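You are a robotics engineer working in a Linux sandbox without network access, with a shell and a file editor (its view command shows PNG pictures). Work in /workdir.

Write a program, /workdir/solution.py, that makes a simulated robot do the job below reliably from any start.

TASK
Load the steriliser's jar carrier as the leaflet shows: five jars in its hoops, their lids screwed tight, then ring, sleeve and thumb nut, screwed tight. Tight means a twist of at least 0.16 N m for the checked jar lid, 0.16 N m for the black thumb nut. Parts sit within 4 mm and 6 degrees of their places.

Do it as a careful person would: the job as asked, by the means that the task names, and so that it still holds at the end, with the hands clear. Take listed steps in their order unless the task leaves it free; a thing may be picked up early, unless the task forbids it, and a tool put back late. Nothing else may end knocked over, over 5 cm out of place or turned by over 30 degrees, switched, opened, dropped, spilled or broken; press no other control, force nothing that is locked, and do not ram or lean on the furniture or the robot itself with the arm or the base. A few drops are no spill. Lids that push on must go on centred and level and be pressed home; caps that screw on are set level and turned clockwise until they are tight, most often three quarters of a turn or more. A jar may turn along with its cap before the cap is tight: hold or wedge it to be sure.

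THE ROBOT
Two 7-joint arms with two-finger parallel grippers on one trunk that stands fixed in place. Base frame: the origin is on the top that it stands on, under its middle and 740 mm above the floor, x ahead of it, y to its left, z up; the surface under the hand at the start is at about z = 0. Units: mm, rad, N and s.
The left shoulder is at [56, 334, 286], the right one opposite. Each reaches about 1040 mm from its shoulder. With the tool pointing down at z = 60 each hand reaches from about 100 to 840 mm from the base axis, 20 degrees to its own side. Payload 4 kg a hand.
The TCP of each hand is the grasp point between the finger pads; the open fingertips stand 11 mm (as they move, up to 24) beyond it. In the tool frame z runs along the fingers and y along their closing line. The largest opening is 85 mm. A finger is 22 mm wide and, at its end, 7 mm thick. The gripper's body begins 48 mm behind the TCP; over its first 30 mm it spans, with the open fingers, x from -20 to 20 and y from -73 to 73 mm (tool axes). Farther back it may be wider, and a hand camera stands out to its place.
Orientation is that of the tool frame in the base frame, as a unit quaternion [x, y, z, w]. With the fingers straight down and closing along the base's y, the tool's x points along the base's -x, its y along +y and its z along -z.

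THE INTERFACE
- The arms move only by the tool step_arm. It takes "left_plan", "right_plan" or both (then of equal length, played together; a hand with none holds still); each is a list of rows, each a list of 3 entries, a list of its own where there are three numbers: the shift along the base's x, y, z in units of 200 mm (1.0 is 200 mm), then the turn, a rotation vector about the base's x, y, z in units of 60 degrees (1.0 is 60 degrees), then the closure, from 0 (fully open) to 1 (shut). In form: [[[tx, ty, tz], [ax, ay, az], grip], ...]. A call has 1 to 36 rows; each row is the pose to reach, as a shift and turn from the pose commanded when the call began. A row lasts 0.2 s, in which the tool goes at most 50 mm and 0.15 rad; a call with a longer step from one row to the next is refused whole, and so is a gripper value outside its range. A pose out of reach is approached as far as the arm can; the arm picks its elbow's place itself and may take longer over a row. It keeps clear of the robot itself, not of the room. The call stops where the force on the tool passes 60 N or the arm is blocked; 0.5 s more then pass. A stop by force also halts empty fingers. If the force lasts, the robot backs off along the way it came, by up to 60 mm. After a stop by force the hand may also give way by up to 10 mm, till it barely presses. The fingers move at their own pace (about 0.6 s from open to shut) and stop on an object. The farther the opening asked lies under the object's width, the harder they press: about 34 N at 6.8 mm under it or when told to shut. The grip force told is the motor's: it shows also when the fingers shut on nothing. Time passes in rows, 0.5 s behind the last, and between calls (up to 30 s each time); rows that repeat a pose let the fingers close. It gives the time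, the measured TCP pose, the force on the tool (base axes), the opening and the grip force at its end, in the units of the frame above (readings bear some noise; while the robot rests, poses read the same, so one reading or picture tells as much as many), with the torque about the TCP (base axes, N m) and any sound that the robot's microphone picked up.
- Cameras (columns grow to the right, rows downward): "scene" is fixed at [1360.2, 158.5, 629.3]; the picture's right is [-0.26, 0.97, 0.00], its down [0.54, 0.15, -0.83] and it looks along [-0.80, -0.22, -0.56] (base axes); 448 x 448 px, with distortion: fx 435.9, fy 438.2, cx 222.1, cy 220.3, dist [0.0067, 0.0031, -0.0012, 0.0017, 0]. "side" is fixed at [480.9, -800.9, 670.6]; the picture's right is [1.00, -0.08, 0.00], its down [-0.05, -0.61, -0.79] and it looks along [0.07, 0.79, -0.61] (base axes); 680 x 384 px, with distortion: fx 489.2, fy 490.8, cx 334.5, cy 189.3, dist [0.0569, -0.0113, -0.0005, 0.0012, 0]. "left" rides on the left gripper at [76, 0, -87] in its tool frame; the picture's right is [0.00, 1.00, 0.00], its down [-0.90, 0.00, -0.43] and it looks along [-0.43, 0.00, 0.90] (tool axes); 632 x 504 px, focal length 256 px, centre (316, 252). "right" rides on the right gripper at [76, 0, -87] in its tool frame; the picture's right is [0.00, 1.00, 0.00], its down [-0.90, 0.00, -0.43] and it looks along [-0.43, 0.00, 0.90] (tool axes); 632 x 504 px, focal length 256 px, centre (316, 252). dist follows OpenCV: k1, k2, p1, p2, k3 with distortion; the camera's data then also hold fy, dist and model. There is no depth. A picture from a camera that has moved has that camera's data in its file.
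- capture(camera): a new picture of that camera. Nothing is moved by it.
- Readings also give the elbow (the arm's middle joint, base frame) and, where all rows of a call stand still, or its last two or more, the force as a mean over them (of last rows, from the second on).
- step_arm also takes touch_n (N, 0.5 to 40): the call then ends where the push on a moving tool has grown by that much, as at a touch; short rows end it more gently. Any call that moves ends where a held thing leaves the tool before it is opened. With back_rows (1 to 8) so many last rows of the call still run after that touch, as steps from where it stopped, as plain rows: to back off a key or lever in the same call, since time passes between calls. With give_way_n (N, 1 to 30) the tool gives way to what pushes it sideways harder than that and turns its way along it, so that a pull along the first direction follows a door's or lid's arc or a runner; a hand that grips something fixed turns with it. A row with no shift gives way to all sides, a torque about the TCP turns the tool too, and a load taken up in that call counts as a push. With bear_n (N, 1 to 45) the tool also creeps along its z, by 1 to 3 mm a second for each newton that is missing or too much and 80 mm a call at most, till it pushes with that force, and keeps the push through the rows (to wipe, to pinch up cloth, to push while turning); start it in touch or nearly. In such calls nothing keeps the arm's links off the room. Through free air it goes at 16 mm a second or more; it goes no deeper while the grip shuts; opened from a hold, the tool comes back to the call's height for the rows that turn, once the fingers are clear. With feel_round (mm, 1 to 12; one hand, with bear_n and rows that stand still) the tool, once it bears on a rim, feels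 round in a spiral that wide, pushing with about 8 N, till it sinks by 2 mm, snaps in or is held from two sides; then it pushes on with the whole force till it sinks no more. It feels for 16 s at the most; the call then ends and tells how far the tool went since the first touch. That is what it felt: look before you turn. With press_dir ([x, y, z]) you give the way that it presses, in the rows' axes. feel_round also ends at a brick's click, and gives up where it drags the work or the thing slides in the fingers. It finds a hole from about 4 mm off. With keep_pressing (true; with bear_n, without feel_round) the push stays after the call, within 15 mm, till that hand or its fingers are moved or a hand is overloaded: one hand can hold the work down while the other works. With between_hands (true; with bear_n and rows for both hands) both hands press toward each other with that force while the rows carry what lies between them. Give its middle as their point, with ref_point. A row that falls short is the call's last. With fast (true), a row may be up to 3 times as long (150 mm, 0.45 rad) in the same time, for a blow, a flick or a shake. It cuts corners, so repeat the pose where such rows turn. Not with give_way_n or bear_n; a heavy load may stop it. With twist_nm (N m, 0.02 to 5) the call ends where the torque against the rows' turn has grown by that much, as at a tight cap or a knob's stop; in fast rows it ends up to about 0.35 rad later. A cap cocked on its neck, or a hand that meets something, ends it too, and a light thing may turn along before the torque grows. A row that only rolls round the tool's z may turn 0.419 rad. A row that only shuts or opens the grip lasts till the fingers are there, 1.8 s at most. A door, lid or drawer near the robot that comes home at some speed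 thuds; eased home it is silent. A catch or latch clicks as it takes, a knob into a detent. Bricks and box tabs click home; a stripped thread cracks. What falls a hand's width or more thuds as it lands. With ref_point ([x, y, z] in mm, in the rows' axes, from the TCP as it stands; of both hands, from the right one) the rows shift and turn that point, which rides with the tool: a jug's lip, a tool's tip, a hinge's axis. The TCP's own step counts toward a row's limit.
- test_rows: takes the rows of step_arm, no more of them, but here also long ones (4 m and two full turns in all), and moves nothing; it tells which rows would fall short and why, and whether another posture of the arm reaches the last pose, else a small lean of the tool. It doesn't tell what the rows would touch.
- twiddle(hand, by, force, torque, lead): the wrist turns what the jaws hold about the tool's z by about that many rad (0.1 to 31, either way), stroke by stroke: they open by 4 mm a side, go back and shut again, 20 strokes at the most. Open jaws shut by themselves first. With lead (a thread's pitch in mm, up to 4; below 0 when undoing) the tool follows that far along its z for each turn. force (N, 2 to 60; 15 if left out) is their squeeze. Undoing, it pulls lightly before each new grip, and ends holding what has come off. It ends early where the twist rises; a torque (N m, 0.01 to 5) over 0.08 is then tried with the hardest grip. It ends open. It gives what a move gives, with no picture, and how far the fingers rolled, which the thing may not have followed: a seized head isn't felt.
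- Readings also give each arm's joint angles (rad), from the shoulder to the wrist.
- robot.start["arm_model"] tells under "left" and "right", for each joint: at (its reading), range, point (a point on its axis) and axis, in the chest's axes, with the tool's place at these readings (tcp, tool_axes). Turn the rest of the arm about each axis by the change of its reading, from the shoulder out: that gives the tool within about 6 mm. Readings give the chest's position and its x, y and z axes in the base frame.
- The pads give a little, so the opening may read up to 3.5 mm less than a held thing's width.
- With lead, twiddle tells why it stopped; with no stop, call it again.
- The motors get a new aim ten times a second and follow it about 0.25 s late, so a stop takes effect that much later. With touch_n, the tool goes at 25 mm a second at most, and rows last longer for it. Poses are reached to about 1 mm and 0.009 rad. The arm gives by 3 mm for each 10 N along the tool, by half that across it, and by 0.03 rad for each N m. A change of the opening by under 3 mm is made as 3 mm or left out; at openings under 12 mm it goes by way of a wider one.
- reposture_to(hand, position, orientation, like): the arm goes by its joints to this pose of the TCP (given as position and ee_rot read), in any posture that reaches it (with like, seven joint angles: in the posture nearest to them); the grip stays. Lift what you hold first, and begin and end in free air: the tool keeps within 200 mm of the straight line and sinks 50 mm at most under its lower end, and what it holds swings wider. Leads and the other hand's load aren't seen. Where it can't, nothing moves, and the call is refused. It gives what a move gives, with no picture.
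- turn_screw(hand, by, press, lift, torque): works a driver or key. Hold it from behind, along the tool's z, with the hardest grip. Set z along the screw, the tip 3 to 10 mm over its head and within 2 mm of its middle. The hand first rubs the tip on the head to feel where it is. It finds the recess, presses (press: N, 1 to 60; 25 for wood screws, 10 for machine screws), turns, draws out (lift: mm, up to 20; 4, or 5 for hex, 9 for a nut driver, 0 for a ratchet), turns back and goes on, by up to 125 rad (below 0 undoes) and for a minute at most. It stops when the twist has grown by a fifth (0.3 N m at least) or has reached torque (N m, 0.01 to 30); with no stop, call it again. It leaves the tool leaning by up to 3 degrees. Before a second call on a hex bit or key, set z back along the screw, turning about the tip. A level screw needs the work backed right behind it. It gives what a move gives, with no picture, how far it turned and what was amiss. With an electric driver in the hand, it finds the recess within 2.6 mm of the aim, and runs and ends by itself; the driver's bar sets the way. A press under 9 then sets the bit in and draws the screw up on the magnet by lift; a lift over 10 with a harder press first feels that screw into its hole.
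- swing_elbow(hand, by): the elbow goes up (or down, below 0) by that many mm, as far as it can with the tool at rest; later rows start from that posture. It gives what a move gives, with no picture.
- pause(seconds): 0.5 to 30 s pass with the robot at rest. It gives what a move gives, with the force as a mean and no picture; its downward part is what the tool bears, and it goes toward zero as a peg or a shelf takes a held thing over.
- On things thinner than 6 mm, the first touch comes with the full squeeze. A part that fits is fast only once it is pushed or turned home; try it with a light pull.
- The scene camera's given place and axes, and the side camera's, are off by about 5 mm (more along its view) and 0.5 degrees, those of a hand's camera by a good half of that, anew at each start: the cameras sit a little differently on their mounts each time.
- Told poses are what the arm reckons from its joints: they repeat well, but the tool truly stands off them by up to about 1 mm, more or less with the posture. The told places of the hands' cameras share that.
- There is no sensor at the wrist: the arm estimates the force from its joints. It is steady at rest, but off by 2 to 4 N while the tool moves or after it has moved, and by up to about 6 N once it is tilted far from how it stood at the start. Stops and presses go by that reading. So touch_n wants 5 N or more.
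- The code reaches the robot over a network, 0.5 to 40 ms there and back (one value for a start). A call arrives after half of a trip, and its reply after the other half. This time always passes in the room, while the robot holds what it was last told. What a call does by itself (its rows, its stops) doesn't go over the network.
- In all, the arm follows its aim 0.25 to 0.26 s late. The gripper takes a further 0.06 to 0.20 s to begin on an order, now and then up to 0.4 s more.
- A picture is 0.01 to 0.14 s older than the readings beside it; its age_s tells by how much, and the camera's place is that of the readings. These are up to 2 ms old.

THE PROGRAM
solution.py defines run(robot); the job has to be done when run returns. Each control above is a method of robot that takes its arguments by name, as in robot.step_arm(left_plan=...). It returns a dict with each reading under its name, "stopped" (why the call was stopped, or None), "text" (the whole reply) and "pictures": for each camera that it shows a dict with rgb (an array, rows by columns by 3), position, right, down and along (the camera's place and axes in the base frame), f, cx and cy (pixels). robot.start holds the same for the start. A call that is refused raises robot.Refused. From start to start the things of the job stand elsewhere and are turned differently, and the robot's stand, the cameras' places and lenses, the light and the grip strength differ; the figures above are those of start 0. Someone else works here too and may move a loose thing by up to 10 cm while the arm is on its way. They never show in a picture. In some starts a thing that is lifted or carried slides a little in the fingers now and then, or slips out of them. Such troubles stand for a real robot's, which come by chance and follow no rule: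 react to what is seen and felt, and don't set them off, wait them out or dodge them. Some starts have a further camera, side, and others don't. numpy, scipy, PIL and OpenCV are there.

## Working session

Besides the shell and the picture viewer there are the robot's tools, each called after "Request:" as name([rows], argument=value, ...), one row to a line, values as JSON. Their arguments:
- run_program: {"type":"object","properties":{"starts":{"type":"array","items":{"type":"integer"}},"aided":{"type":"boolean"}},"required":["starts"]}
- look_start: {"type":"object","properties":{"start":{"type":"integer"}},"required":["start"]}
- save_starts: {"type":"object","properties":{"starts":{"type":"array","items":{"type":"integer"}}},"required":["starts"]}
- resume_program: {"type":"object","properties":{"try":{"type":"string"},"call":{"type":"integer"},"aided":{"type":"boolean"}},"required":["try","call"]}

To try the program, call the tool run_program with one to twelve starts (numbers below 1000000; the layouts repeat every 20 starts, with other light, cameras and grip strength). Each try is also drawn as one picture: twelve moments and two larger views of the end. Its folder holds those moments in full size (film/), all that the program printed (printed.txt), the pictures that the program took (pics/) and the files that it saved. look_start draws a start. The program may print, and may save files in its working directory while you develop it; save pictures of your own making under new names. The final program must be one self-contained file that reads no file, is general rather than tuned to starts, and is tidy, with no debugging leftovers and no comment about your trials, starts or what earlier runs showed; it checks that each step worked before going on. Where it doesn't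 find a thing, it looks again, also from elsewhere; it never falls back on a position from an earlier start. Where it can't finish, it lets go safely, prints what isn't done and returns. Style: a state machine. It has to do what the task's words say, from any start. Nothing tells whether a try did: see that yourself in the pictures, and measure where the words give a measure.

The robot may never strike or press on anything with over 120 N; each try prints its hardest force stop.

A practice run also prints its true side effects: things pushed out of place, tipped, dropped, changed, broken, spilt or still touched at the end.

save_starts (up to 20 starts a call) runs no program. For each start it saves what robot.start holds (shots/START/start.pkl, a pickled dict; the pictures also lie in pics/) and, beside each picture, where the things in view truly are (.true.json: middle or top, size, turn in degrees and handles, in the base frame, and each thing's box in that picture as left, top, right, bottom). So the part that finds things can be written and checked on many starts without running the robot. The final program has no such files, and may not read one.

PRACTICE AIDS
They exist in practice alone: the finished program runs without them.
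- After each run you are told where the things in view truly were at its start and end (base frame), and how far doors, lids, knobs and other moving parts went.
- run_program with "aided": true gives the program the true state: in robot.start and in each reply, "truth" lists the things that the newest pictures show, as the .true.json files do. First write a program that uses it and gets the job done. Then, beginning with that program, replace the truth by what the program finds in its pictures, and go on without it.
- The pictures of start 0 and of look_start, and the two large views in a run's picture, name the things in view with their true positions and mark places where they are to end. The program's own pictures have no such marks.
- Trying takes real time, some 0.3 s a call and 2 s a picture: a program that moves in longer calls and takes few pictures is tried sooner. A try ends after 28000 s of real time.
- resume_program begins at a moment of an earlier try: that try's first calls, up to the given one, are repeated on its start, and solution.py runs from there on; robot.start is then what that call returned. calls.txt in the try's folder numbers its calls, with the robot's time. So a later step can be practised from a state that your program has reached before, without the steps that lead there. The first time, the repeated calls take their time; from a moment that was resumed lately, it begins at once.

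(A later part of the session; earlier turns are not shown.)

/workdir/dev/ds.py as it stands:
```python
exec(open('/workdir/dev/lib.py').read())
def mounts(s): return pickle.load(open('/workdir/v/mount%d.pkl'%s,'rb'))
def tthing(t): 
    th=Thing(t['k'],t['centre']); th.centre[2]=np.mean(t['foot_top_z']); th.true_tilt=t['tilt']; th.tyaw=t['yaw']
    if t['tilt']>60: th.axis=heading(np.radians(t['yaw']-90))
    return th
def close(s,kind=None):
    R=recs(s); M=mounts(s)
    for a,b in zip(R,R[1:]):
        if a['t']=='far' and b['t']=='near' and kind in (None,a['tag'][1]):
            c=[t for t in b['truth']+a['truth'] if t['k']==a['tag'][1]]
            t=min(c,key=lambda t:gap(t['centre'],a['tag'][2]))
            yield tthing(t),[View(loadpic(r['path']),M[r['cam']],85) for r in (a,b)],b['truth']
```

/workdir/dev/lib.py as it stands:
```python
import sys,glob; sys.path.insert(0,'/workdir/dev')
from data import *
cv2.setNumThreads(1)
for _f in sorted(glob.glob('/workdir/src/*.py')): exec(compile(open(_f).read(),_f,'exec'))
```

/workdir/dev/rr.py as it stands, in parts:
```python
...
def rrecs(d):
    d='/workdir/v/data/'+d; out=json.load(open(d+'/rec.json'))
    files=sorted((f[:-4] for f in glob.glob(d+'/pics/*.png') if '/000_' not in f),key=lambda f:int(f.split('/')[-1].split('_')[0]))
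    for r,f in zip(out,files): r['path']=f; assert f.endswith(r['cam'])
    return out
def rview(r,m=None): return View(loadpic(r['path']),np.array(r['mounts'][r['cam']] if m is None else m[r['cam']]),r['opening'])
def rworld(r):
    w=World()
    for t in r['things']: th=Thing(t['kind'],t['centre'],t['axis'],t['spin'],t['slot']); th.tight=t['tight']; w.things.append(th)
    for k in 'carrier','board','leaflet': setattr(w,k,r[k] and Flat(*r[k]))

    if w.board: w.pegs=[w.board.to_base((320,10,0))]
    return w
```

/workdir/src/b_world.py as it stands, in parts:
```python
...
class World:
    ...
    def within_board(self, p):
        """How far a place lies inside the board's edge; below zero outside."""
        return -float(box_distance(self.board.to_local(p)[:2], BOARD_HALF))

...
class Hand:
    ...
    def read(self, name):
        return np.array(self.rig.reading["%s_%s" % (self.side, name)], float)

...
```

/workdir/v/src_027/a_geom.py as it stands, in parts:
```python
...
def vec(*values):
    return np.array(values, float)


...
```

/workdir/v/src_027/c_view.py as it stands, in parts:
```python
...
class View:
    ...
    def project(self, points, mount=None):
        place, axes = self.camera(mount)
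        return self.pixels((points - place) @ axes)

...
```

```bash
cd /workdir; cat src/d_find.py
```

```text
# ---------------------------------------------------------------- the round parts, known by their outlines

NEAR, FAR, SIDE = range(3)
FINE, MEDIUM, COARSE = 0.7, 1.4, None


class Outline:
    """The edges of a round part.

    Each is given as (NEAR or FAR arc, or SIDE lines; height above the foot, or its span; radius; the end from
    which alone it shows, or 0; how light, redness and yellowness typically step outwards; how plain it is).
    """

    def __init__(self, look, density):
        rows, (size, height) = [], SIZES[look.split()[-1]]
        for arc, z, radius, end, *weights in EDGES[look]:
            low, high = z if arc == SIDE else (z, z)
            count = max(int((high - low if arc == SIDE else 3.2 * radius) * density / size), 4)
            for t in (np.arange(count) + 0.5) / count:
                level = low + (high - low) * t - height / 2
                if arc == SIDE:
                    rows += [(level, radius, 0, way, 0, 0, way * (high - low) / count, end, *weights)
                             for way in (-1, 1)]
                elif arc == NEAR:
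                    rows += [(level, radius, 0, 2 * t - 1, 0, 2 / count, 0, end, *weights)]
                else:
                    rows += [(level, radius, 2 * np.pi * t, 1 - 2 * t, 2 * np.pi / count, -2 / count, 0, end, *weights)]
        self.table = np.array(rows, np.float32).T
        self.weights = self.table[8:]

    def pieces(self, view, centres, axes):
        """Points and tangents in the camera's axes, for many poses at once."""
        level, radius, angle, by_limb, sweep, sweep_by_limb, rise, end = self.table[:8]
        place, frame = view.camera()
        centres, axes = ((centres - place) @ frame).astype(np.float32), (axes @ frame).astype(np.float32)
        above = -(centres * axes).sum(1, keepdims=True)
        facing = -centres - above * axes + np.float32(1e-3)
        away = np.linalg.norm(facing, axis=1, keepdims=True)
        facing /= away
        centres, axes, facing, beside = (a.T[..., None] for a in (centres, axes, facing, np.cross(axes, facing)))
        limb = np.arccos(np.minimum(radius / away, 1))
        angle = angle + by_limb * limb
        cos, sin = radius * np.cos(angle), radius * np.sin(angle)
        tangents = (cos * beside - sin * facing) * (sweep + sweep_by_limb * limb) + rise * axes * (limb > 0)
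        return centres + level * axes + cos * facing + sin * beside, tangents * ((above - level) * end >= 0)


EDGES = {
    "jar": [(NEAR, 66, 23.5, 0, 1.1, -.8, -.9, .6), (FAR, 66, 23.5, 1, 1.1, -1.1, -1.1, .8),
            (FAR, 66, 20.4, 1, -.5, .6, .7, .3), (FAR, 51.5, 23.5, 1, .8, -.4, -.3, .4),
            (NEAR, 44.2, 24.6, 0, 1.2, -1, -.4, .7), (NEAR, 3.5, 24.5, 0, -.4, .7, .4, .3),
            (NEAR, 2.5, 27, 0, 1, -.8, -.8, .8), (SIDE, (3, 51), 27.2, 0, .2, -.4, -.5, .5)],
    "lying jar": [(NEAR, 66, 23.4, 0, -.1, .4, .6, .4), (FAR, 66, 23.5, 1, .6, -.6, -.7, .7),
                  (NEAR, 52, 23.5, 0, -.5, .4, .4, .3), (NEAR, 44.2, 24.4, 0, .8, -.7, -.5, .5),
                  (NEAR, 4.5, 22.7, 0, .7, -.2, -.3, .4), (FAR, 4.5, 23, -1, .6, -.9, -.6, .4),
                  (NEAR, 1.5, 26.3, 0, .4, -.5, -.5, .3), (SIDE, (3, 51), 27.2, 0, .2, -.3, -.5, .7),
                  (SIDE, (6, 44), 24.7, 0, 0, .6, -.1, .3), (SIDE, (57, 66), 23.3, 0, -.7, .4, 0, .4)],
    "lid": [(NEAR, 10.4, 25.9, 1, 1.2, -1, -.5, .7), (FAR, 10.4, 25.9, 1, 1, -.4, -1.1, .6),
            (NEAR, .7, 26.2, 0, -.5, 1, -.6, .6), (SIDE, (0, 10.5), 26.5, 0, 0, .6, -.7, .3)],
    "sleeve": [(NEAR, 39.5, 4.4, 1, -1.2, .7, -.1, .8), (FAR, 39.5, 4.4, 1, -1.1, .7, 0, .7),
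               (NEAR, 40, 10, 0, 1, -.8, -.7, .7), (FAR, 40, 10.1, 1, .9, -.5, -.2, .7),
               (NEAR, 0, 9.7, 0, -.4, .7, .6, .5), (SIDE, (0, 40), 9.8, 0, -.1, .4, .4, .5)],
    "lying sleeve": [(NEAR, 40, 10, 0, -.9, .6, 0, .6), (FAR, 40, 10, 1, -.4, .5, .3, .3),
                     (NEAR, 0, 10, 0, .9, -.6, 0, .6), (FAR, 0, 10, -1, .4, -.5, -.3, .3),
                     (SIDE, (0, 40), 9.8, 0, .8, -.1, .3, .5)],
    "nut": [(NEAR, 17.2, 3.9, 1, -1.2, -.4, -.5, .8), (FAR, 17.2, 3.9, 1, -1.2, -.2, -.4, .7),
            (NEAR, 16.5, 15.2, 0, .3, -.7, -.7, .3), (FAR, 16, 15.2, 1, -.7, -.7, -.8, .6),
            (NEAR, 1.5, 15, 0, -.6, -.3, -.4, .3), (SIDE, (0, 17), 15.3, 0, -.7, -.5, -.6, .5)],
    "ring": [(NEAR, 22.3, 4, 1, -1.2, .3, .2, .8), (FAR, 22.3, 4, 1, -1.2, .3, .2, .8),
             (NEAR, 22, 11, 1, 1, -.6, -.5, .6), (FAR, 22, 11.3, 1, .8, -.8, -.8, .5),
             (NEAR, 3.3, 57.4, 1, -1.1, 1, 1, .7), (FAR, 3.3, 57.4, 1, -1, 1, 1, .7),
             (NEAR, 3.3, 74.2, 1, 1.1, -1.1, -1.1, .9), (FAR, 3.3, 74.2, 1, 1.1, -1.1, -1.1, .8)]}
OUTLINES = {(look, fine): Outline(look, 8 if fine else 2.2) for look in EDGES for fine in (False, True)}


def agreement(look, sights, centres, axes, scale=FINE):
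    """How well the pictures show a part's edges for each pose: about one where it is, zero elsewhere."""
    outline = OUTLINES[look, scale == FINE]
    total, usual = np.zeros(len(centres)), np.full(len(centres), 30.0)
    for view, seen in sights:
        pixels = view.project(centres)
        near = np.flatnonzero((np.abs(pixels / view.middle - 1) < 1.15).all(1))
        if len(near):
            found, length = view.along_edges(*outline.pieces(view, centres[near], axes[near]), scale, seen)
            total[near] += sum((edge * length) @ weight for edge, weight in zip(found, outline.weights))
            usual[near] += length @ (outline.weights ** 2).sum(0)
    return total / usual


def freedom(shifts=(), turns=()):
    """The ways in which a pose may vary, each as long as it is likely to."""
    return np.array([np.r_[shift, 0, 0, 0] for shift in shifts] + [np.r_[0, 0, 0, turn] for turn in turns])


def fit(thing, sights, ways, scale=FINE, rounds=12, count=120):
    """The pose near the thing's that agrees best with the pictures, and how well."""
    def poses(tries):
        change = tries @ ways
        return thing.centre + change[:, :3], Rotation.from_rotvec(change[:, 3:]).apply(thing.axis)

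    def score(tries):
        return agreement(thing.look, sights, *poses(tries), scale) - 0.002 * (tries ** 2).sum(1)

    best, value = climb(score, np.zeros(len(ways)), np.ones(len(ways)), rounds, count)
    centres, axes = poses(best[None])
    return Thing(thing.kind, centres[0], axes[0], thing.spin), value


def refit(thing, sights, ways):
    """Fits to blurred edges first and then to sharp ones."""
    rounds = 4 + len(ways)
    return fit(fit(thing, sights, ways, MEDIUM, rounds, 80)[0], sights, 0.45 * ways, FINE, rounds, 80)


def in_sight(view, thing, others):
    """Where the picture shows neither the gripper nor anything that stands in front of the thing."""
    lens = view.camera()[0]
    return view.beside([other for other in others if other is not thing
                        and norm(other.top - lens) < norm(thing.top - lens)])


# ---------------------------------------------------------------- straight edges: board, leaflet, spokes

def stitches(corners, weights, spacing):
    """Points and tangents along the lines from corner to corner, and how the edge there looks."""
    rows = []
    for a, b in zip(np.array(corners, float), np.array(corners[1:], float)):
        count = int(norm(b - a) / spacing) + 1
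        rows += [np.r_[a + (b - a) * (k + 0.5) / count, (b - a) / count, weights] for k in range(count)]
    return np.array(rows, np.float32).T


BOARD_EDGES = stitches([(*(BOARD_HALF - 1) * signs, BOARD_TOP) for signs in
                        ((-1, -1), (1, -1), (1, 1), (-1, 1), (-1, -1))], (-.3, -.1, -.55, .55), 22)
LEAFLET_EDGES = stitches([(-210, 38, 265), (-210, -95, 3), (210, -95, 3), (210, 38, 265)], (1, -1.1, -1.1, .8), 18)
SPOKE_EDGES = np.hstack([stitches([rot(k * FIFTH * UP) @ (x, 3.6 * side, 0) for x in (17, 54)[::-side]],
                                  (1, -1, -1, .7), 6) for k in range(5) for side in (-1, 1)])


def line_agreement(edges, sights, places, yaws, scale):
    """How well the pictures show these edges for each place and turn about the vertical."""
    turns = Rotation.from_rotvec(np.outer(yaws, UP)).as_matrix()
    total, usual = 0, 100
    for view, seen in sights:
        lens, frame = view.camera()
        local = (frame.T @ turns).astype(np.float32)
        points = local @ edges[:3] + ((places - lens) @ frame).astype(np.float32)[..., None]
        found, length = view.along_edges(*(a.transpose(1, 0, 2) for a in (points, local @ edges[3:6])), scale, seen)
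        total = total + sum((edge * length) @ weight for edge, weight in zip(found, edges[6:]))
        usual = usual + length @ (edges[6:] ** 2).sum(0)
    return total / np.sqrt(usual) / np.sqrt(len(sights))


def search_flat(edges, views, centre, yaws, alongs, acrosses):
    """The board or the leaflet: first the line it stands along, then its place on that line."""
    sights = [(view, view.clear) for view in views]

    def score(tries, scale=MEDIUM):
        at = complex(*centre[:2]) + (tries[:, 0] + 1j * tries[:, 1]) * np.exp(1j * tries[:, 2])
        return line_agreement(edges, sights, np.column_stack([at.real, at.imag, 0 * at.real]), tries[:, 2], scale)

    def better(start):
        tries = start + np.outer(alongs, (1, 0, 0))
        rough, _ = climb(score, tries[score(tries).argmax()], (8, 4, 0.02), 6, 64)
        return climb(lambda tries: score(tries, FINE), rough, (2, 1.5, 0.005), 6, 64)

    tries = np.stack(np.meshgrid([0.0], acrosses, yaws), -1).reshape(-1, 3)
    (along, side, yaw), value = max(map(better, peaks(tries * (1, 1, 300), score(tries), 20, 5) / (1, 1, 300)),
                                    key=lambda result: result[1])
    return Flat(*(centre + rot(yaw * UP) @ (along, side, 0))[:2], yaw), value


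def peaks(places, values, apart, count):
    """The best places, each at some distance from the better ones."""
    kept, values = [], values.copy()
    while len(kept) < count and values.max() > -np.inf:
        kept.append(places[values.argmax()])
        values[np.linalg.norm(places[:, :3] - kept[-1][:3], axis=1) < apart] = -np.inf
    return np.array(kept)


def find_furniture(world, views):
    """Finds the board under the carrier and the leaflet behind it."""
    board, sure = search_flat(BOARD_EDGES, views, world.carrier.centre, np.arange(0, np.pi, 0.015),
                              np.arange(-250, 251, 5.0), np.arange(-90, 91, 5.0))
    if heading(board.yaw + np.pi / 2) @ board.centre > 0:
        board.yaw -= np.pi
    leaflet, surer = search_flat(LEAFLET_EDGES, views, board.to_base((0, 330, 0)),
                                 board.yaw + np.arange(-0.5, 0.5, 0.018), np.arange(-300, 301, 5.0),
                                 np.arange(-100, 140, 4.0))
    if sure < 6.5 or surer < 11.5:
        raise Trouble("the board or the leaflet could not be made out")
    world.board, world.leaflet, world.pegs = board, leaflet, [board.to_base((320, 10, 0))]


def spokes_turn(ring, sights):
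    """The ring's turn about the vertical."""
    yaws = np.arange(0, FIFTH, 0.01)
    places = np.tile(ring.foot + UP * RING_THICKNESS, (len(yaws), 1))
    return float(yaws[line_agreement(SPOKE_EDGES, sights, places, yaws, FINE).argmax()])


# ---------------------------------------------------------------- looking for parts

AXES = np.eye(3)


def astride(world, kind, places):
    """Centres and axes of a flat part that leans from the table on the board's edge."""
    radius, height = SIZES[kind]
    local = world.board.to_local(places)[:, :2]
    beyond = np.abs(local) - BOARD_HALF
    out = np.maximum(beyond, 0) + 1e-3 * (beyond == beyond.max(1, keepdims=True))
    away = np.linalg.norm(out, axis=1)
    out = np.pad(np.sign(local) * out / away[:, None], ((0, 0), (0, 1))) @ rot(world.board.yaw * UP).T
    tilt = np.full(len(places), 0.4)
    for _ in range(4):
        tilt = np.arctan2(BOARD_TOP, away - height / 2 * np.sin(tilt) + radius * np.cos(tilt))
    sin, cos = np.sin(tilt)[:, None], np.cos(tilt)[:, None]
    return places * (1, 1, 0) + UP * (radius * sin + height / 2 * cos), UP * cos + out * sin


def resting_poses(world, look, places):
    """Centres and axes that a part may have at these places."""
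    kind = look.split()[-1]
    radius, height = SIZES[kind]
    inside = -box_distance(world.board.to_local(places)[:, :2], BOARD_HALF)
    floor = places + np.outer(inside > 0, UP * BOARD_TOP)
    if look != kind:
        axes = np.array([heading(a) for a in np.arange(0, np.pi * (2 if kind == "jar" else 1), np.pi / 9)])
        return np.repeat(floor + UP * radius, len(axes), axis=0), np.tile(axes, (len(places), 1))
    poses = [(floor + UP * height / 2, np.tile(UP, (len(places), 1)))]
    if kind in ("lid", "nut"):
        poses.append(astride(world, kind, places[(inside < 2) & (inside > -radius)]))
    return tuple(np.vstack(column) for column in zip(*poses))


def at_rest(world, thing, sights):
    """The best fit among the poses near the thing's in which it would plainly rest, and how well it fits."""
    inside, results = world.within_board(thing.centre), []
    for floor in {BOARD_TOP * (inside > margin) for margin in (-4, 4)}:
        if thing.look != thing.kind:
            lying = Thing(thing.kind, at_height(thing.centre, floor + thing.radius), at_height(thing.axis, 0))
            results.append(refit(lying, sights, freedom(AXES[:2] * 1.5, [UP * 0.03])))
        else:
            level = Thing(thing.kind, at_height(thing.centre, floor + thing.height / 2))
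            results.append(refit(level, sights, freedom(AXES[:2] * 2.5)))
    if thing.kind == "lid" and -thing.radius < inside < 3:
        def poses(tries):
            return astride(world, thing.kind, np.pad(tries, ((0, 0), (0, 1))))

        best, value = climb(lambda tries: agreement(thing.look, sights, *poses(tries)), thing.centre[:2], (2, 2), 7, 64)
        results.append((Thing(thing.kind, *(column[0] for column in poses(best[None]))), value))
    return max(results, key=lambda result: result[1])


def sights_of(thing, views, others):
    """The nearest views that show the thing, each with what of it is not hidden."""
    views = sorted((view for view in views if view.shows(thing.centre)),
                   key=lambda view: norm(view.camera()[0] - thing.centre))
    return [(view, in_sight(view, thing, others)) for view in views[:5]]


def settle(world, thing, views, others):
    """Fits a loose part to the views, and tells how well it fits."""
    sights, give = sights_of(thing, views, others), 0.07 if thing.kind in ("lid", "nut") else 0.02
    if not sights:
        return thing, 0.0
    if thing.look != thing.kind:
        ways = freedom(AXES * vec(3, 3, 1), [UP * 0.12])
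    else:
        ways = freedom(AXES * vec(2.5, 2.5, 1.5), AXES[:2] * give)
    thing, _ = fit(thing, sights, ways, COARSE, 7, 80)
    thing, value = refit(thing, sights, freedom(AXES * 1.3, np.array(across(thing.axis)) * 1.3 * give))
    resting, resting_value = at_rest(world, thing, sights)
    on_edge = thing.kind == "nut" and thing.tilt > 0.2 and -thing.radius - 3 < world.within_board(thing.centre) < 5
    if resting_value > (0.96 if on_edge else 0.76) * value:
        thing, value = resting, resting_value
    if thing.kind == "ring":
        thing.spin = spokes_turn(thing, sights)
    return thing, value


def candidates(world, look, views, count, others, places):
    """Fits of parts that look like this at the likeliest of the places, each with how well it fits."""
    kind = look.split()[-1]
    centres, axes = resting_poses(world, look, places)
    sights = [(view, view.clear) for view in views]
    values = np.concatenate([agreement(look, sights, centres[i:i + 4000], axes[i:i + 4000], COARSE)
                             for i in range(0, len(centres), 4000)])
    guesses = [Thing(kind, pose[:3], pose[3:])
               for pose in peaks(np.hstack([centres, axes]), values, 0.8 * SIZES[kind][0] + 6, count)]
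    if look == "lying jar":
        guesses += [Thing(kind, guess.centre + shift * guess.axis, -guess.axis) for guess in guesses
                    for shift in (-6, 6)]
    return [settle(world, guess, views, others) for guess in guesses]


def free_places(world, kind, step, others, around, reach):
    """A grid of places on and beside the board, or round a place, that nothing else takes up."""
    half = (540, 290) if around is None else (reach, reach)
    places = np.stack(np.meshgrid(*(np.arange(-h, h, step) for h in half), [0.0]), -1).reshape(-1, 3)
    places = world.board.to_base(places + (0, 20, 0)) if around is None else places + at_height(around, 0)
    free = (world.leaflet_distance(places + UP * 10) > 0) & (places[:, 0] > 40)
    for centre, radius in [(world.carrier.centre, PLATE_RADIUS)] + [(t.centre, t.radius) for t in others]:
        free &= np.linalg.norm(places[:, :2] - centre[:2], axis=1) > radius + 0.5 * min(SIZES[kind])
    return places[free]


def search_parts(world, kind, views, count, others, around=None, reach=0):
    """Up to count loose parts of a kind, the surest first."""
    fits, kept = [], []
    for look, coarser, least in (kind, 1.0, 0.52), ("lying " + kind, 1.4, 0.66 if around is None else 0.58):
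        places = free_places(world, kind, coarser * (3 if SIZES[kind][0] < 20 else 4), others, around, reach)
        if look in EDGES and len(places) and sum(margin > 0.3 for _, margin in fits) < count:
            found = candidates(world, look, views, count + (3 if around is None else 1), others, places)
            fits = [(thing, value - least) for thing, value in found] + fits
    for thing, margin in sorted(fits, key=lambda result: -result[1]):
        if margin > 0 and all(gap(thing.centre, other.centre) > 1.3 * other.radius for other in kept):
            thing.value=margin
            kept.append(thing)
    return kept[:count]


def measure_fitted(world, thing, views):
    """Fits a part that sits in the carrier to the views, and tells how well it fits."""
    sights = sights_of(thing, views, [other for other in world.fitted()
                                      if other.kind != "ring" and gap(other.centre, thing.centre) > 12])
    if not sights:
        return thing, 0.0
    level = Thing(thing.kind, thing.centre, UP, thing.spin)
    found, value = refit(level, sights, freedom(AXES * vec(1.6, 1.6, 1.2)))
    if thing.kind == "ring":
        found.spin = spokes_turn(found, sights)
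    return found, value


def measure_held(thing, view, R):
    """Fits a thing between the pads and tells how well it fits; it counts as slid only where that shows clearly."""
    sights, ways = [(view, view.clear)], freedom([R[:, 0], 0.4 * R[:, 1], R[:, 2]], [0.02 * R[:, 1]])
    centres = thing.centre + np.array([x * R[:, 0] + z * R[:, 2] for x in range(-14, 15) for z in range(15)])
    values = agreement(thing.look, sights, centres, np.tile(thing.axis, (len(centres), 1)), MEDIUM)
    found, value = max((refit(Thing(thing.kind, centre, thing.axis, thing.spin), sights, ways)
                        for centre in peaks(centres, values, 4, 3)), key=lambda result: result[1])
    unmoved = refit(thing, sights, 0.5 * ways)[1]
    if value < 1.2 * unmoved or norm(found.centre - thing.centre) < 2.5:
        found, value = Thing(thing.kind, thing.centre, thing.axis, thing.spin), unmoved
    if thing.kind == "ring":
        found.spin = spokes_turn(found, sights)
    return found, value


# ---------------------------------------------------------------- keeping the picture of the table up to date

def rings_on_post(world, views):
    """The likeliest places of a carrier whose plate the ring hides, by that ring."""
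    ring = world.in_slot("ring", 0)
    places = ring.centre + np.stack(np.meshgrid(*[np.arange(-140, 141, 4.0)] * 2, [0.0]), -1).reshape(-1, 3)
    values = agreement("ring", [(view, view.clear) for view in views], places, np.tile(UP, (len(places), 1)), COARSE)
    for place in peaks(places, values, 20, 2):
        found, value = measure_fitted(world, Thing("ring", place), views)
        yield Flat(*found.centre[:2], found.spin - world.ring_turn(ring)), 20 * value


def hole_matches(world, views, hiding=()):
    """The carrier as each view shows it near where it is believed to be, and how surely."""
    matches = [match_holes(view, world.carrier, 6, 0.06, world.fitted() + list(hiding))[:2] for view in views]
    return [flat for flat, _ in matches], vec(*(sureness for _, sureness in matches))


def carrier_shows(world, views, hiding=()):
    """Whether the carrier is seen where it is believed to be, by its holes or by the uppermost parts in it."""
    if hole_matches(world, views, hiding)[1].max() > 11:
        return True
    parts = world.of("ring", True) or [world.in_slot("lid", jar.slot) or jar for jar in world.of("jar", True)]
    fits = [(part, *measure_fitted(world, part, views)) for part in parts]
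    values = [value * (gap(found.centre, part.centre) < 6) for part, found, value in fits if value]
    return bool(values) and np.mean(values) > 0.28


def locate_carrier(world, views, hiding=()):
    """Finds the carrier anywhere on the table."""
    if world.of("ring", True):
        guesses = list(rings_on_post(world, views))
    else:
        guesses = [guess for view in views for guess in carriers_in(view, vec(480, -30, 0), 320)]
    believed, tried = world.carrier, []
    for carrier, _ in sorted(guesses, key=lambda guess: -guess[1]):
        if len(tried) < 4 and all(gap(carrier.centre, other.centre) > 5 for other, _ in tried):
            world.move_carrier(carrier)
            sureness = (hole_matches(world, views, hiding)[1] ** 2).sum()
            tried.append((carrier, sureness * carrier_shows(world, views, hiding)))
            world.move_carrier(believed or carrier)
    carrier, sureness = max(tried, key=lambda result: result[1])
    if not sureness:
        world.carrier = believed
        raise Trouble("the carrier is not found")
    world.move_carrier(carrier)


def track_carrier(world, views):
    """Measures the carrier where it is believed to be."""
    if not carrier_shows(world, views):
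        raise Trouble("the carrier is no longer where it was")
    flats, sureness = hole_matches(world, views)
    places, weights = [(*flat.centre[:2], flat.yaw) for flat in flats], list(np.maximum(sureness - 4.5, 0))
    for ring in world.of("ring", True):
        places.append((*measure_fitted(world, ring, views)[0].centre[:2], world.carrier.yaw))
        weights.append(8)
    if sum(weights) > 1:
        world.move_carrier(Flat(*np.average(places, 0, weights)))


def note(world, kind, slot, found):
    """Notes what was found in a slot, or with None that it is empty."""
    thing = world.in_slot(kind, slot)
    if thing is not None and found is not None:
        thing.adopt(found)
    elif thing is not None:
        world.things.remove(thing)
    elif found is not None:
        found.slot = slot
        world.things.append(found)


def read_carrier(world, views):
    """Measures the parts in the carrier, and notes any that has got into its slot or out of it unawares."""
    for slot in range(0 if world.of("ring", True) else COUNTS["jar"]):
        (jar, as_jar), (lid, as_lid) = (measure_fitted(world, world.in_slot(kind, slot) or world.seat(kind, slot),
                                                       views) for kind in ("jar", "lid"))
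        if as_lid > max(0.42, as_jar + 0.1):
            note(world, "lid", slot, lid)
            note(world, "jar", slot, Thing("jar", at_height(lid.centre, SEATS["jar"] + jar.height / 2)))
        elif as_jar > max(0.45, as_lid + 0.1) or 0 < as_jar < 0.2 and as_lid < 0.3:
            note(world, "lid", slot, None)
            note(world, "jar", slot, jar if as_jar > 0.45 else None)
    for kind, below in ("ring", "lid"), ("sleeve", "ring"), ("nut", "sleeve"):
        thing = world.in_slot(kind, 0)
        if not world.free_slots(below) and (thing is None and not world.of(kind) or kind == "ring" and thing):
            found, value = measure_fitted(world, thing or world.seat(kind, 0), views)
            if value > 0.27 and gap(found.centre, world.carrier.centre) < 3.5:
                note(world, kind, 0, found)


def find_parts(world, views):
    """Finds the parts that are not yet in the carrier."""
    known = world.fitted()
    for kind in "ring", "jar", "lid", "nut", "sleeve":
        if world.free_slots(kind):
            known += search_parts(world, kind, views, len(world.free_slots(kind)), known)
    world.things = known
```

```bash
cd /workdir; ls runs | tail -12; ls v/data | tr '\n' ' '; grep -H "TROUBLE" runs/028_*/log.txt | cut -c6-150; cat dev/sl.sh dev/rr.py dev/hd.py
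```

```text
027_start73
027_start77
028_start63
028_start64
028_start65
028_start67
028_start72
028_start74
028_start75
028_start76
028_start78
028_start79
028_start63 028_start64 028_start65 028_start67 028_start72 028_start74 028_start75 028_start76 028_start78 028_start79 028_start63/log.txt:  517 TROUBLE screw_lid the right hand did not get where it was sent (None) 
028_start63/log.txt:  849 TROUBLE fetch the left fingers did not close on the lid 
028_start63/log.txt: 1107 TROUBLE insert the carrier is not found 
028_start64/log.txt:  727 TROUBLE insert the carrier is not found 
028_start64/log.txt: 1567 TROUBLE carry the left hand did not get where it was sent (stopped in row 4 (left hand): the held thing left the tool; 
028_start65/log.txt:  389 TROUBLE screw_lid the right fingers did not close on the lid 
028_start65/log.txt: 1160 TROUBLE screw_lid the right hand did not get where it was sent (None) 
028_start65/log.txt: 1360 TROUBLE survey the carrier is not found 
028_start67/log.txt:  862 TROUBLE screw_lid the right hand did not get where it was sent (None) 
028_start67/log.txt: 1641 TROUBLE carry the left hand did not get where it was sent (stopped in row 6 (left hand): the held thing left the tool; 
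028_start72/log.txt:  418 TROUBLE screw_lid the right hand did not get where it was sent (None) 
028_start75/log.txt:  266 TROUBLE fetch the jar is no longer where it was 
028_start75/log.txt:  348 TROUBLE screw_lid the left fingers did not close on the lid 
028_start76/log.txt:  586 TROUBLE screw_lid the right hand did not get where it was sent (None) 
028_start76/log.txt:  849 TROUBLE screw_lid the left hand did not get where it was sent (None) 
028_start76/log.txt: 1379 TROUBLE hold_jar reposture_to was refused: it found no way there; nothing moved 
028_start78/log.txt:  642 TROUBLE screw_lid the right hand did not get where it was sent (None) 
028_start78/log.txt:  899 TROUBLE screw_lid the right hand did not get where it was sent (None) 
028_start79/log.txt:  305 TROUBLE fetch the right fingers did not close on the jar 
028_start79/log.txt:  751 TROUBLE screw_lid the right hand did not get where it was sent (None) 
#!/bin/bash
d=runs/$(ls /workdir/runs | tail -1); [ -n "$2" ] && d=runs/$2
grep -v "capture" /workdir/$d/log.txt | grep -E "$1" | sed "s/'bear_n'/b/; s/'twist_nm'/tw/; s/'touch_n'/tn/; s/step //; s/\.0,/,/g; s/\.0\]/]/g; s/the force on the tool changed by.*/touch/; s/  */ /g; s/stopped in row/STOP/; s/(.* hand)//"
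exec(open('/workdir/dev/ds.py').read())
def rrecs(d):
    d='/workdir/v/data/'+d; out=json.load(open(d+'/rec.json'))
    files=sorted((f[:-4] for f in glob.glob(d+'/pics/*.png') if '/000_' not in f),key=lambda f:int(f.split('/')[-1].split('_')[0]))
    for r,f in zip(out,files): r['path']=f; assert f.endswith(r['cam'])
    return out
def rview(r,m=None): return View(loadpic(r['path']),np.array(r['mounts'][r['cam']] if m is None else m[r['cam']]),r['opening'])
def rworld(r):
    w=World()
    for t in r['things']: th=Thing(t['kind'],t['centre'],t['axis'],t['spin'],t['slot']); th.tight=t['tight']; w.things.append(th)
    for k in 'carrier','board','leaflet': setattr(w,k,r[k] and Flat(*r[k]))

    if w.board: w.pegs=[w.board.to_base((320,10,0))]
    return w
exec(open('/workdir/dev/rr.py').read())
def held_cases(runs):
    for d in runs:
        R=rrecs(d)
        for i,r in enumerate(R):
            if r['state']=='insert' and r['carried'] and R[i-1]['state']!='insert':
                c=r['carried']; th=Thing(c['kind'],c['centre'],c['axis'],c['spin'])
                T=[t for t in r['truth'] if t['k']==th.kind]
                t=min(T,key=lambda t:norm(vec(*t['centre'])-th.centre)) if T else None
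                true=None if t is None else vec(*t['centre'][:2],np.mean(t['foot_top_z']))
                yield d,i,r,th,true,t and t['tilt']
RUNS=sorted(os.path.basename(d) for d in glob.glob('/workdir/v/data/0*'))
def draw(img,view,th,col):
    o=OUTLINES[th.look,True]; p,t=o.pieces(view,th.centre[None],th.axis[None]); p=p[:,0].T; ok=np.abs(t[:,0]).sum(0)>0
    for u,v in view.pixels(p[ok]): cv2.circle(img,(int(u*2+.5),int(v*2+.5)),1,col,-1)
if __name__=='__main__':
    want=[tuple(a.split(':')) for a in sys.argv[1:]]; tiles=[]
    for d,i,r,th,true,tilt in held_cases(RUNS):
        if (d[-2:],str(i)) in want:
            v=rview(r); img=cv2.resize(v.rgb.astype(np.uint8),None,fx=2,fy=2); f,val=measure_held(th,v,np.array(r['R']))
            tiles.append(img[300:900,380:900].copy()); draw(img,v,th,(0,255,0)); draw(img,v,f,(0,255,255)); tiles.append(img[300:900,380:900]); print(d,i,f,val)
    cv2.imwrite('/workdir/v/a.png',np.vstack([np.hstack(tiles[::2]),np.hstack(tiles[1::2])])[...,::-1])
```

```bash
cd /workdir; f=runs/028_start67/log.txt; n=$(grep -n "TROUBLE" $f | tail -1 | cut -d: -f1); sed -n "$((n-22)),\$p" $f | grep -v "match_holes\|measure_fitted\|repo " | cut -c1-220 | head -70
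```

```text
 1625    #579 capture 98
 1625 STATE choose 
 1626 STATE fetch left sleeve at (760.2, 222.6, 20.0), tilted 0 deg -> sleeve at (638.7, 230.5, 32.0), tilted 0 deg slot None lean 15
 1628    #580 step l t970 [439.8 32.0 214.9] yaw 60 tilt 0.1 Fz -1.4 Tz 0.09 w 40.4 0.0 twist_nm=2    
 1631    #582 capture 99
 1631   search_parts sleeve at (760.8, 223.8, 20.0), tilted 0 deg v0.59 err[-1.2 0.8 0.0] tilt0
 1632    #583 step l t974 [747.5 236.3 97.0] yaw 135 tilt 15.0 Fz 0.9 Tz 0.12 w 40.4 0.0     
 1633    #584 capture 100
 1633   search_parts sleeve at (761.9, 222.5, 20.0), tilted 0 deg v0.40 err[-0.1 -0.5 0.0] tilt0
 1634    #585 step l t975 [753.6 230.4 68.9] yaw 135 tilt 14.9 Fz -1.9 Tz 0.23 w 40.4 0.1     
 1636    #586 step l t977 [758.2 226.1 43.7] yaw 135 tilt 14.9 Fz -0.3 Tz 0.04 w 40.4 0.0 touch_n=10    
 1638    #587 step l t978 [758.3 226.0 43.8] yaw 135 tilt 14.9 Fz -0.1 Tz 0.04 w 18.8 31.8 twist_nm=2    
 1638 STATE carry 
 1641    #588 step l t980 [654.8 236.1 62.3] yaw 135 tilt 15.1 Fz -0.3 Tz -0.02 w 10.0 0.1      stopped in row 6 (left hand): the held thing left the tool
 1641 TROUBLE carry the left hand did not get where it was sent (stopped in row 6 (left hand): the held thing left the tool; the commanded pose is now the measured one) 
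 1641 STATE recover 
 1642    #589 step l t981 [645.0 245.6 110.6] yaw 135 tilt 15.1 Fz -1.2 Tz -0.08 w 12.8 0.0 twist_nm=2    
 1642 STATE survey 
 1645    #591 capture 101
 1646    #592 step l t984 [695.3 264.9 240.1] yaw 100 tilt 0.4 Fz 0.0 Tz -0.04 w 12.8 0.2     
 1647    #593 capture 102
 1651    #595 capture 103
 1658    #597 capture 104
 1660    #599 capture 105
 1670    #602 capture 106
 1677    #604 capture 107
 1680    #606 capture 108
 1684    #608 capture 109
 1685    #609 step r t1020 [425.0 21.2 215.1] yaw 80 tilt 0.4 Fz -2.9 Tz -0.08 w 60.4 0.1     
 1686    #610 capture 110
 1687   search_parts nut at (811.7, 169.4, 8.5), tilted 0 deg v0.41 
 1694   search_parts no sleeve
 1694 STATE choose 
 1694 STATE survey 
 1709    #612 capture 111
 1717    #614 capture 112
 1721    #616 capture 113
 1731    #619 capture 114
 1737    #621 capture 115
 1740    #623 capture 116
 1744    #625 capture 117
 1745    #626 step l t1072 [426.1 -41.8 215.0] yaw -80 tilt 0.3 Fz -0.6 Tz 0.1 w 12.8 0.1     
 1745    #627 capture 118
 1747   search_parts nut at (809.7, 169.1, 8.5), tilted 0 deg v0.24 
 1752   search_parts no sleeve
 1752 STATE choose 
 1752 STATE survey 
 1765    #629 capture 119
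 1773    #631 capture 120
 1776    #633 capture 121
 1784    #636 capture 122
 1790    #638 capture 123
 1792    #640 capture 124
 1796    #642 capture 125
 1798    #643 step r t1118 [487.8 33.1 215.7] yaw 120 tilt 0.1 Fz -2.8 Tz -0.11 w 60.4 0.1     
 1799    #644 capture 126
 1800   search_parts nut at (810.9, 169.2, 8.5), tilted 0 deg v0.35 
 1806   search_parts no sleeve
 1806 STATE choose 
 1806 STATE leave 
 1818 END troubles 2
```

```bash
cd /workdir; cat > /tmp/a.py <<'E'
exec(open('/workdir/dev/rr.py').read())
R=rrecs('028_start67')
print([t for t in R[101]['truth'] if t['k']=='sleeve'], R[101]['board'])
ims=[]
for i in (101,102):
    v=rview(R[i]); u,w=v.project(vec(707,249,17)).astype(int); print(u,w)
    ims.append(cv2.resize(v.rgb[max(w-60,0):w+60,max(u-60,0):u+60].astype(np.uint8),(480,480),interpolation=cv2.INTER_CUBIC))
cv2.imwrite('/workdir/v/a.png',np.hstack(ims)[...,::-1])
w=rworld(R[101]); print(w.within_board(vec(707,249,0)))
E
python3 /tmp/a.py; cat dev/ds.py | head -30
```

```text
[{'name': 'wooden sleeve', 'centre': [707.0, 249.0, 17.0], 'size': [20.0, 20.0, 40.0], 'yaw': -43.0, 'tilt': 64, 'foot_top_z': [-3.0, 38.0], 'k': 'sleeve'}] [486.9184056330848, -34.84868028172227, 0.7863806260461758]
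242 188
309 188
-11.376641847475526
exec(open('/workdir/dev/lib.py').read())
def mounts(s): return pickle.load(open('/workdir/v/mount%d.pkl'%s,'rb'))
def tthing(t): 
    th=Thing(t['k'],t['centre']); th.centre[2]=np.mean(t['foot_top_z']); th.true_tilt=t['tilt']; th.tyaw=t['yaw']
    if t['tilt']>60: th.axis=heading(np.radians(t['yaw']-90))
    return th
def close(s,kind=None):
    R=recs(s); M=mounts(s)
    for a,b in zip(R,R[1:]):
        if a['t']=='far' and b['t']=='near' and kind in (None,a['tag'][1]):
            c=[t for t in b['truth']+a['truth'] if t['k']==a['tag'][1]]
            t=min(c,key=lambda t:gap(t['centre'],a['tag'][2]))
            yield tthing(t),[View(loadpic(r['path']),M[r['cam']],85) for r in (a,b)],b['truth']
```

View /workdir/v/a.png

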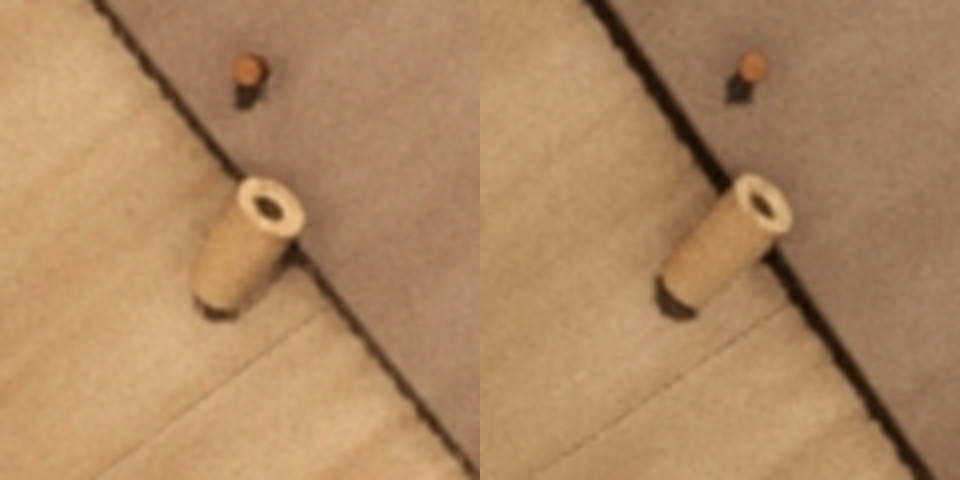

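```bash
cd /workdir; show(){ f=runs/028_start$1/log.txt; n=$(grep -n "TROUBLE $2" $f | head -1 | cut -d: -f1); echo "== $1"; sed -n "$((n-$3)),$((n+$4))p" $f | grep -v "repo " | sed 's/the force on the tool changed by.*/touch/' | cut -c1-190; }; show 75 "screw_lid" 16 2; show 79 fetch 11 2; show 63 fetch 11 2
```

```text
== 75
  332   measure_fitted jar3 z19.8 v0.90 d[-0.3 -0.0 -0.0] err[0.1 -0.4 -0.2] tilt0
  332   measure_fitted lid3 z74.6 v0.52 d[1.9 -0.8 -5.7] err[26.3 -216.3 62.4] tilt0
  332   measure_fitted jar4 z19.8 v0.87 d[-0.5 -0.2 -0.5] err[0.1 0.0 -0.2] tilt0
  332   measure_fitted lid4 z78.9 v0.41 d[3.0 3.9 -1.4] err[-224.3 -33.8 67.7] tilt28
  333   search_parts ring at (521.2, 82.2, 23.0), tilted 0 deg v0.47 
  334   search_parts jar at (639.4, -289.6, 45.0), tilted 0 deg v0.50 
  335   search_parts lid at (396.4, 91.4, 17.2), tilted 0 deg v0.64  | lid at (461.4, 282.1, 5.2), tilted 0 deg v0.54  | lid at (659.7, 77.4, 17.2), tilted 0 deg v0.49  | lid at (694.5, -44.
  336   search_parts nut at (613.6, 202.4, 20.5), tilted 0 deg v0.54 
  337   search_parts sleeve at (692.9, 254.2, 20.0), tilted 0 deg v0.51 
  337 STATE choose 
  337 STATE screw_lid 
  342    #122 step l t277 [494.6 -172.0 214.9] yaw -140 tilt 0.1 Fz -0.4 Tz 0.07 w 64.4 0.0 twist_nm=2    
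  347    #125 step l t281 [533.3 -80.4 103.3] yaw -110 tilt 0.3 Fz -0.3 Tz 0.08 w 64.4 0.0 touch_n=10    
  348    #126 step l t283 [533.3 -80.4 103.4] yaw -110 tilt 0.3 Fz -0.4 Tz 0.12 w 44.4 0.1 twist_nm=2    
  348 TROUBLE screw_lid the left fingers did not close on the lid 
  348 STATE recover 
  349    #127 step l t284 [533.5 -80.2 153.4] yaw -110 tilt 0.3 Fz -1.5 Tz -0.13 w 44.4 0.1 twist_nm=2    
== 79
  295    #97 step r t208 [472.1 35.0 214.7] yaw 20 tilt 0.2 Fz 0.3 Tz -0.02 w 75.2 0.0 twist_nm=2    
  299    #100 capture 29
  299   search_parts jar at (442.4, -296.4, 45.0), tilted 0 deg v0.65 err[0.4 1.6 0.0] tilt0
  301    #101 step r t213 [441.8 -296.2 124.6] yaw -30 tilt 0.3 Fz 2.2 Tz 0.11 w 75.2 0.0     
  301    #102 capture 30
  302   search_parts jar at (442.4, -296.4, 45.0), tilted 0 deg v0.01 err[48.4 -10.4 0.0] tilt0
  303    #103 step r t214 [441.7 -296.1 95.7] yaw -30 tilt 0.3 Fz 3.7 Tz 0.1 w 75.2 0.0     
  304    #104 step r t215 [442.5 -296.3 69.8] yaw -30 tilt 0.2 Fz 2.4 Tz 0.19 w 75.2 0.1 touch_n=10    
  305    #105 step r t216 [442.5 -296.3 69.7] yaw -30 tilt 0.3 Fz 2.5 Tz 0.19 w 46.4 0.1 twist_nm=2    
  305 TROUBLE fetch the right fingers did not close on the jar 
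  305 STATE recover 
  306    #106 step r t217 [443.0 -296.5 120.7] yaw -30 tilt 0.2 Fz -0.2 Tz -0.18 w 46.4 0.0 twist_nm=2    
== 63
  836    #317 step l t543 [299.8 499.6 409.8] yaw -34 tilt 0.3 Fz 0.3 Tz -0.01 w 66.0 0.2 twist_nm=2    
  841    #320 capture 68
  841   search_parts lid at (751.9, 75.2, 20.0), tilted 18 deg v0.58 err[0.9 0.2 2.5] tilt0
  842    #321 step l t549 [743.2 67.9 89.5] yaw -135 tilt 15.1 Fz 1.1 Tz -0.1 w 66.0 0.0     
  843    #322 capture 69
  843   search_parts lid at (751.9, 74.6, 18.8), tilted 12 deg v0.60 err[0.9 -0.4 1.3] tilt0
  844    #323 step l t550 [749.6 80.3 64.7] yaw -134 tilt 8.9 Fz 0.3 Tz 0.01 w 66.0 0.0     
  846    #324 step l t552 [753.7 81.0 38.5] yaw -134 tilt 8.9 Fz 0.8 Tz -0.02 w 66.0 0.1 touch_n=10    
  849    #325 step l t553 [754.5 80.5 41.6] yaw -134 tilt 9.1 Fz 3.3 Tz 0.01 w 44.4 0.9 twist_nm=2    
  849 TROUBLE fetch the left fingers did not close on the lid 
  849 STATE recover 
  850    #326 step l t554 [745.6 82.1 88.5] yaw -134 tilt 8.9 Fz -0.4 Tz -0.21 w 43.9 0.0 twist_nm=2    
```

```bash
cd /workdir; show(){ f=runs/028_start$1/log.txt; n=$(grep -n "TROUBLE $2" $f | head -1 | cut -d: -f1); echo "== $1"; sed -n "$((n-$3)),$((n+$4))p" $f | grep -v "repo " | sed 's/the force on the tool changed by.*/touch/' | cut -c1-150 | awk 'NR<=14 || /TROUBLE/'; }; show 63 insert 50 1;  show 64 insert 50 1; show 65 survey 14 1
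```

```text
== 63
 1097    #431 step l t732 [660.0 56.5 34.3] yaw 165 tilt 0.1 Fz 1.5 Tz 0.14 w 52.1 26.3 twist_nm=2    
 1097 STATE carry 
 1103    #432 step l t736 [533.6 82.1 121.3] yaw -105 tilt 0.2 Fz 0.4 Tz -0.01 w 52.1 26.4     
 1103 STATE insert 
 1104    #433 capture 93
 1104   measure_held lid at (533.4, 81.6, 104.3), tilted 0 deg v0.89 d[0.0 0.0 0.0] err[0.4 -0.4 -0.2] tilt0
 1104   match_holes s6.8 d[-0.2 -0.5] 0.2 err[1.0 -0.5 0.0] tilt0 spin0.2
 1104   measure_fitted lid0 z79.6 v0.00 d[0.0 0.0 0.0] err[-0.0 0.4 1.9] tilt0
 1104   measure_fitted lid2 z78.4 v0.00 d[0.0 0.0 0.0] err[0.8 -0.1 0.6] tilt0
 1104   measure_fitted jar1 z21.9 v0.28 d[0.6 0.9 1.2] err[0.6 0.9 1.9] tilt0
 1104   measure_fitted lid3 z79.3 v0.00 d[0.0 0.0 0.0] err[1.0 0.6 1.5] tilt0
 1104   measure_fitted lid4 z78.7 v0.00 d[0.0 0.0 0.0] err[0.4 0.3 0.9] tilt0
 1106    #434 step l t737 [533.9 82.6 181.3] yaw -105 tilt 0.2 Fz -0.6 Tz -0.09 w 52.1 26.7     
 1106    #435 capture 94
 1107 TROUBLE insert the carrier is not found 
== 64
  718    #288 step l t453 [679.1 307.2 22.5] yaw -135 tilt 0.1 Fz 1.1 Tz -0.03 w 52.4 41.0 twist_nm=2    
  718 STATE carry 
  724    #289 step l t458 [490.8 49.6 120.0] yaw -105 tilt 0.2 Fz 0.2 Tz -0.04 w 52.4 40.9     
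  724 STATE insert 
  724    #290 capture 60
  724   measure_held lid at (490.8, 49.5, 102.8), tilted 0 deg v0.94 d[0.0 0.0 0.0] err[-1.2 -0.5 -0.2] tilt2
  724   match_holes s8.4 d[0.1 -0.2] 0.2 err[-0.5 -0.2 0.0] tilt0 spin0.1
  724   measure_fitted jar0 z19.9 v0.00 d[0.0 0.0 0.0] err[-1.3 0.0 -0.1] tilt0
  724   measure_fitted lid3 z78.5 v0.00 d[0.0 0.0 0.0] err[-0.6 0.0 0.2] tilt0
  724   measure_fitted lid2 z77.9 v0.00 d[0.0 0.0 0.0] err[-0.7 -0.2 0.1] tilt0
  724   measure_fitted jar1 z19.3 v0.25 d[0.6 -0.1 -0.4] err[-0.4 0.1 -0.7] tilt0
  724   measure_fitted lid4 z78.6 v0.00 d[0.0 0.0 0.0] err[-0.8 -0.0 0.8] tilt0
  726    #291 step l t459 [490.7 49.3 180.5] yaw -105 tilt 0.3 Fz 0.9 Tz -0.12 w 52.4 41.0     
  727    #292 capture 61
  727 TROUBLE insert the carrier is not found 
== 65
 1360   match_holes s1.9 d[-1.7 -4.5] -1.0 err[5.1 -61.8 0.0] tilt0 spin-7.0
 1360   match_holes s2.9 d[1.2 -0.0] -0.2 err[8.0 -57.4 0.0] tilt0 spin-6.1
 1360   match_holes s2.7 d[-4.3 7.1] 1.3 err[2.6 -50.2 0.0] tilt0 spin-4.7
 1360   match_holes s2.0 d[-4.3 -6.6] -1.4 err[2.5 -63.9 0.0] tilt0 spin-7.4
 1360   match_holes s2.0 d[3.2 4.6] -2.6 err[10.0 -52.8 0.0] tilt0 spin-8.6
 1360   match_holes s2.1 d[-0.6 2.5] -5.1 err[6.3 -54.8 0.0] tilt0 spin-11.0
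 1360   match_holes s1.9 d[-1.7 -4.5] -1.0 err[5.1 -61.8 0.0] tilt0 spin-7.0
 1360   match_holes s2.9 d[1.2 -0.0] -0.2 err[8.0 -57.4 0.0] tilt0 spin-6.1
 1360   match_holes s2.7 d[-4.3 7.1] 1.3 err[2.6 -50.2 0.0] tilt0 spin-4.7
 1360   measure_fitted lid2 z79.1 v0.09 d[-1.0 -3.8 1.2] err[23.9 22.0 0.8] tilt0
 1360   measure_fitted jar1 z18.5 v0.04 d[0.1 1.3 -1.6] err[-23.2 9.3 -1.5] tilt0
 1360   measure_fitted lid0 z75.7 v0.12 d[0.2 -4.3 -1.1] err[60.6 -14.4 -2.1] tilt0
 1360   measure_fitted lid3 z79.4 v0.01 d[-1.7 -5.9 1.0] err[1.8 -56.1 1.2] tilt0
 1360   measure_fitted lid4 z78.8 v0.04 d[0.5 -7.1 1.2] err[-0.6 -64.6 1.0] tilt0
 1360 TROUBLE survey the carrier is not found 
```

```bash
cd /workdir; cat > /tmp/a.py <<'E'
import re,glob,numpy as np
rows=[]
for f in glob.glob('runs/02[5-8]*/log.txt'):
    st=''
    for l in open(f):
        if 'STATE' in l: st=l.split()[2]
        m=re.search(r'match_holes s([\d.-]+) d\[(\S+) (\S+)\] (\S+) err\[(\S+) (\S+) \S+\] tilt\d+ spin(\S+)',l)
        if m: rows.append((*map(float,m.groups()),st=='insert'))
a=np.array(rows); e=np.hypot(a[:,4],a[:,5]); d=np.hypot(a[:,1],a[:,2]); bad=(e>3)|(np.abs(a[:,6])>3)
print(len(a))
for lo in range(1,14):
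    k=(a[:,0]>=lo)&(a[:,0]<lo+1); print(lo,'good',(k&~bad).sum(),'bad',(k&bad).sum(),'bad with d<2.5',(k&bad&(d<2.5)&(np.abs(a[:,3])<1.5)).sum(),'| insert good',(k&~bad&(a[:,7]>0)).sum(),'bad',(k&bad&(a[:,7]>0)).sum())
E
python3 /tmp/a.py; f=runs/028_start75/log.txt; n=$(grep -n "TROUBLE screw_lid" $f | head -1 | cut -d: -f1); sed -n "$((n-24)),$((n-17))p" $f | cut -c1-120; grep -n "TROUBLE survey" -A200 runs/028_start65/log.txt | grep "STATE\|TROUBLE" | head -5
```

```text
7504
1 good 12 bad 372 bad with d<2.5 26 | insert good 0 bad 26
2 good 16 bad 634 bad with d<2.5 50 | insert good 0 bad 14
3 good 42 bad 457 bad with d<2.5 94 | insert good 0 bad 8
4 good 37 bad 270 bad with d<2.5 74 | insert good 1 bad 5
5 good 57 bad 164 bad with d<2.5 52 | insert good 3 bad 2
6 good 91 bad 189 bad with d<2.5 73 | insert good 13 bad 1
7 good 93 bad 237 bad with d<2.5 102 | insert good 27 bad 1
8 good 142 bad 235 bad with d<2.5 94 | insert good 34 bad 1
9 good 174 bad 270 bad with d<2.5 151 | insert good 40 bad 2
10 good 188 bad 190 bad with d<2.5 140 | insert good 30 bad 0
11 good 176 bad 58 bad with d<2.5 42 | insert good 24 bad 0
12 good 149 bad 18 bad with d<2.5 8 | insert good 15 bad 0
13 good 158 bad 24 bad with d<2.5 6 | insert good 16 bad 0
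  332   match_holes s17.6 d[1.2 0.0] -0.0 err[0.7 -0.5 0.0] tilt0 spin0.3
  332   match_holes s28.5 d[1.2 -0.2] -0.2 err[0.6 -0.7 0.0] tilt0 spin0.1
  332   measure_fitted jar0 z20.1 v0.11 d[-3.7 2.8 -0.3] err[70.4 27.5 0.1] tilt0
  332   measure_fitted lid0 z80.4 v0.09 d[-3.6 -0.2 0.1] err[-157.5 -13.5 69.1] tilt28
  332   measure_fitted jar1 z18.8 v0.16 d[-1.3 2.4 -1.6] err[72.6 -22.3 -1.2] tilt0
  332   measure_fitted lid1 z81.1 v0.46 d[-7.4 4.4 0.8] err[-161.5 -36.3 69.8] tilt27
  332   measure_fitted jar2 z20.6 v0.84 d[0.0 0.2 0.7] err[0.3 -0.3 0.6] tilt0
  332   measure_fitted lid2 z76.4 v0.39 d[-2.7 0.1 -3.9] err[68.6 -151.3 64.2] tilt0
1447: 1360 TROUBLE survey the carrier is not found 
1448- 1360 STATE recover 
1449- 1360 STATE survey 
1568- 1430 STATE choose 
1569- 1430 STATE survey 
```

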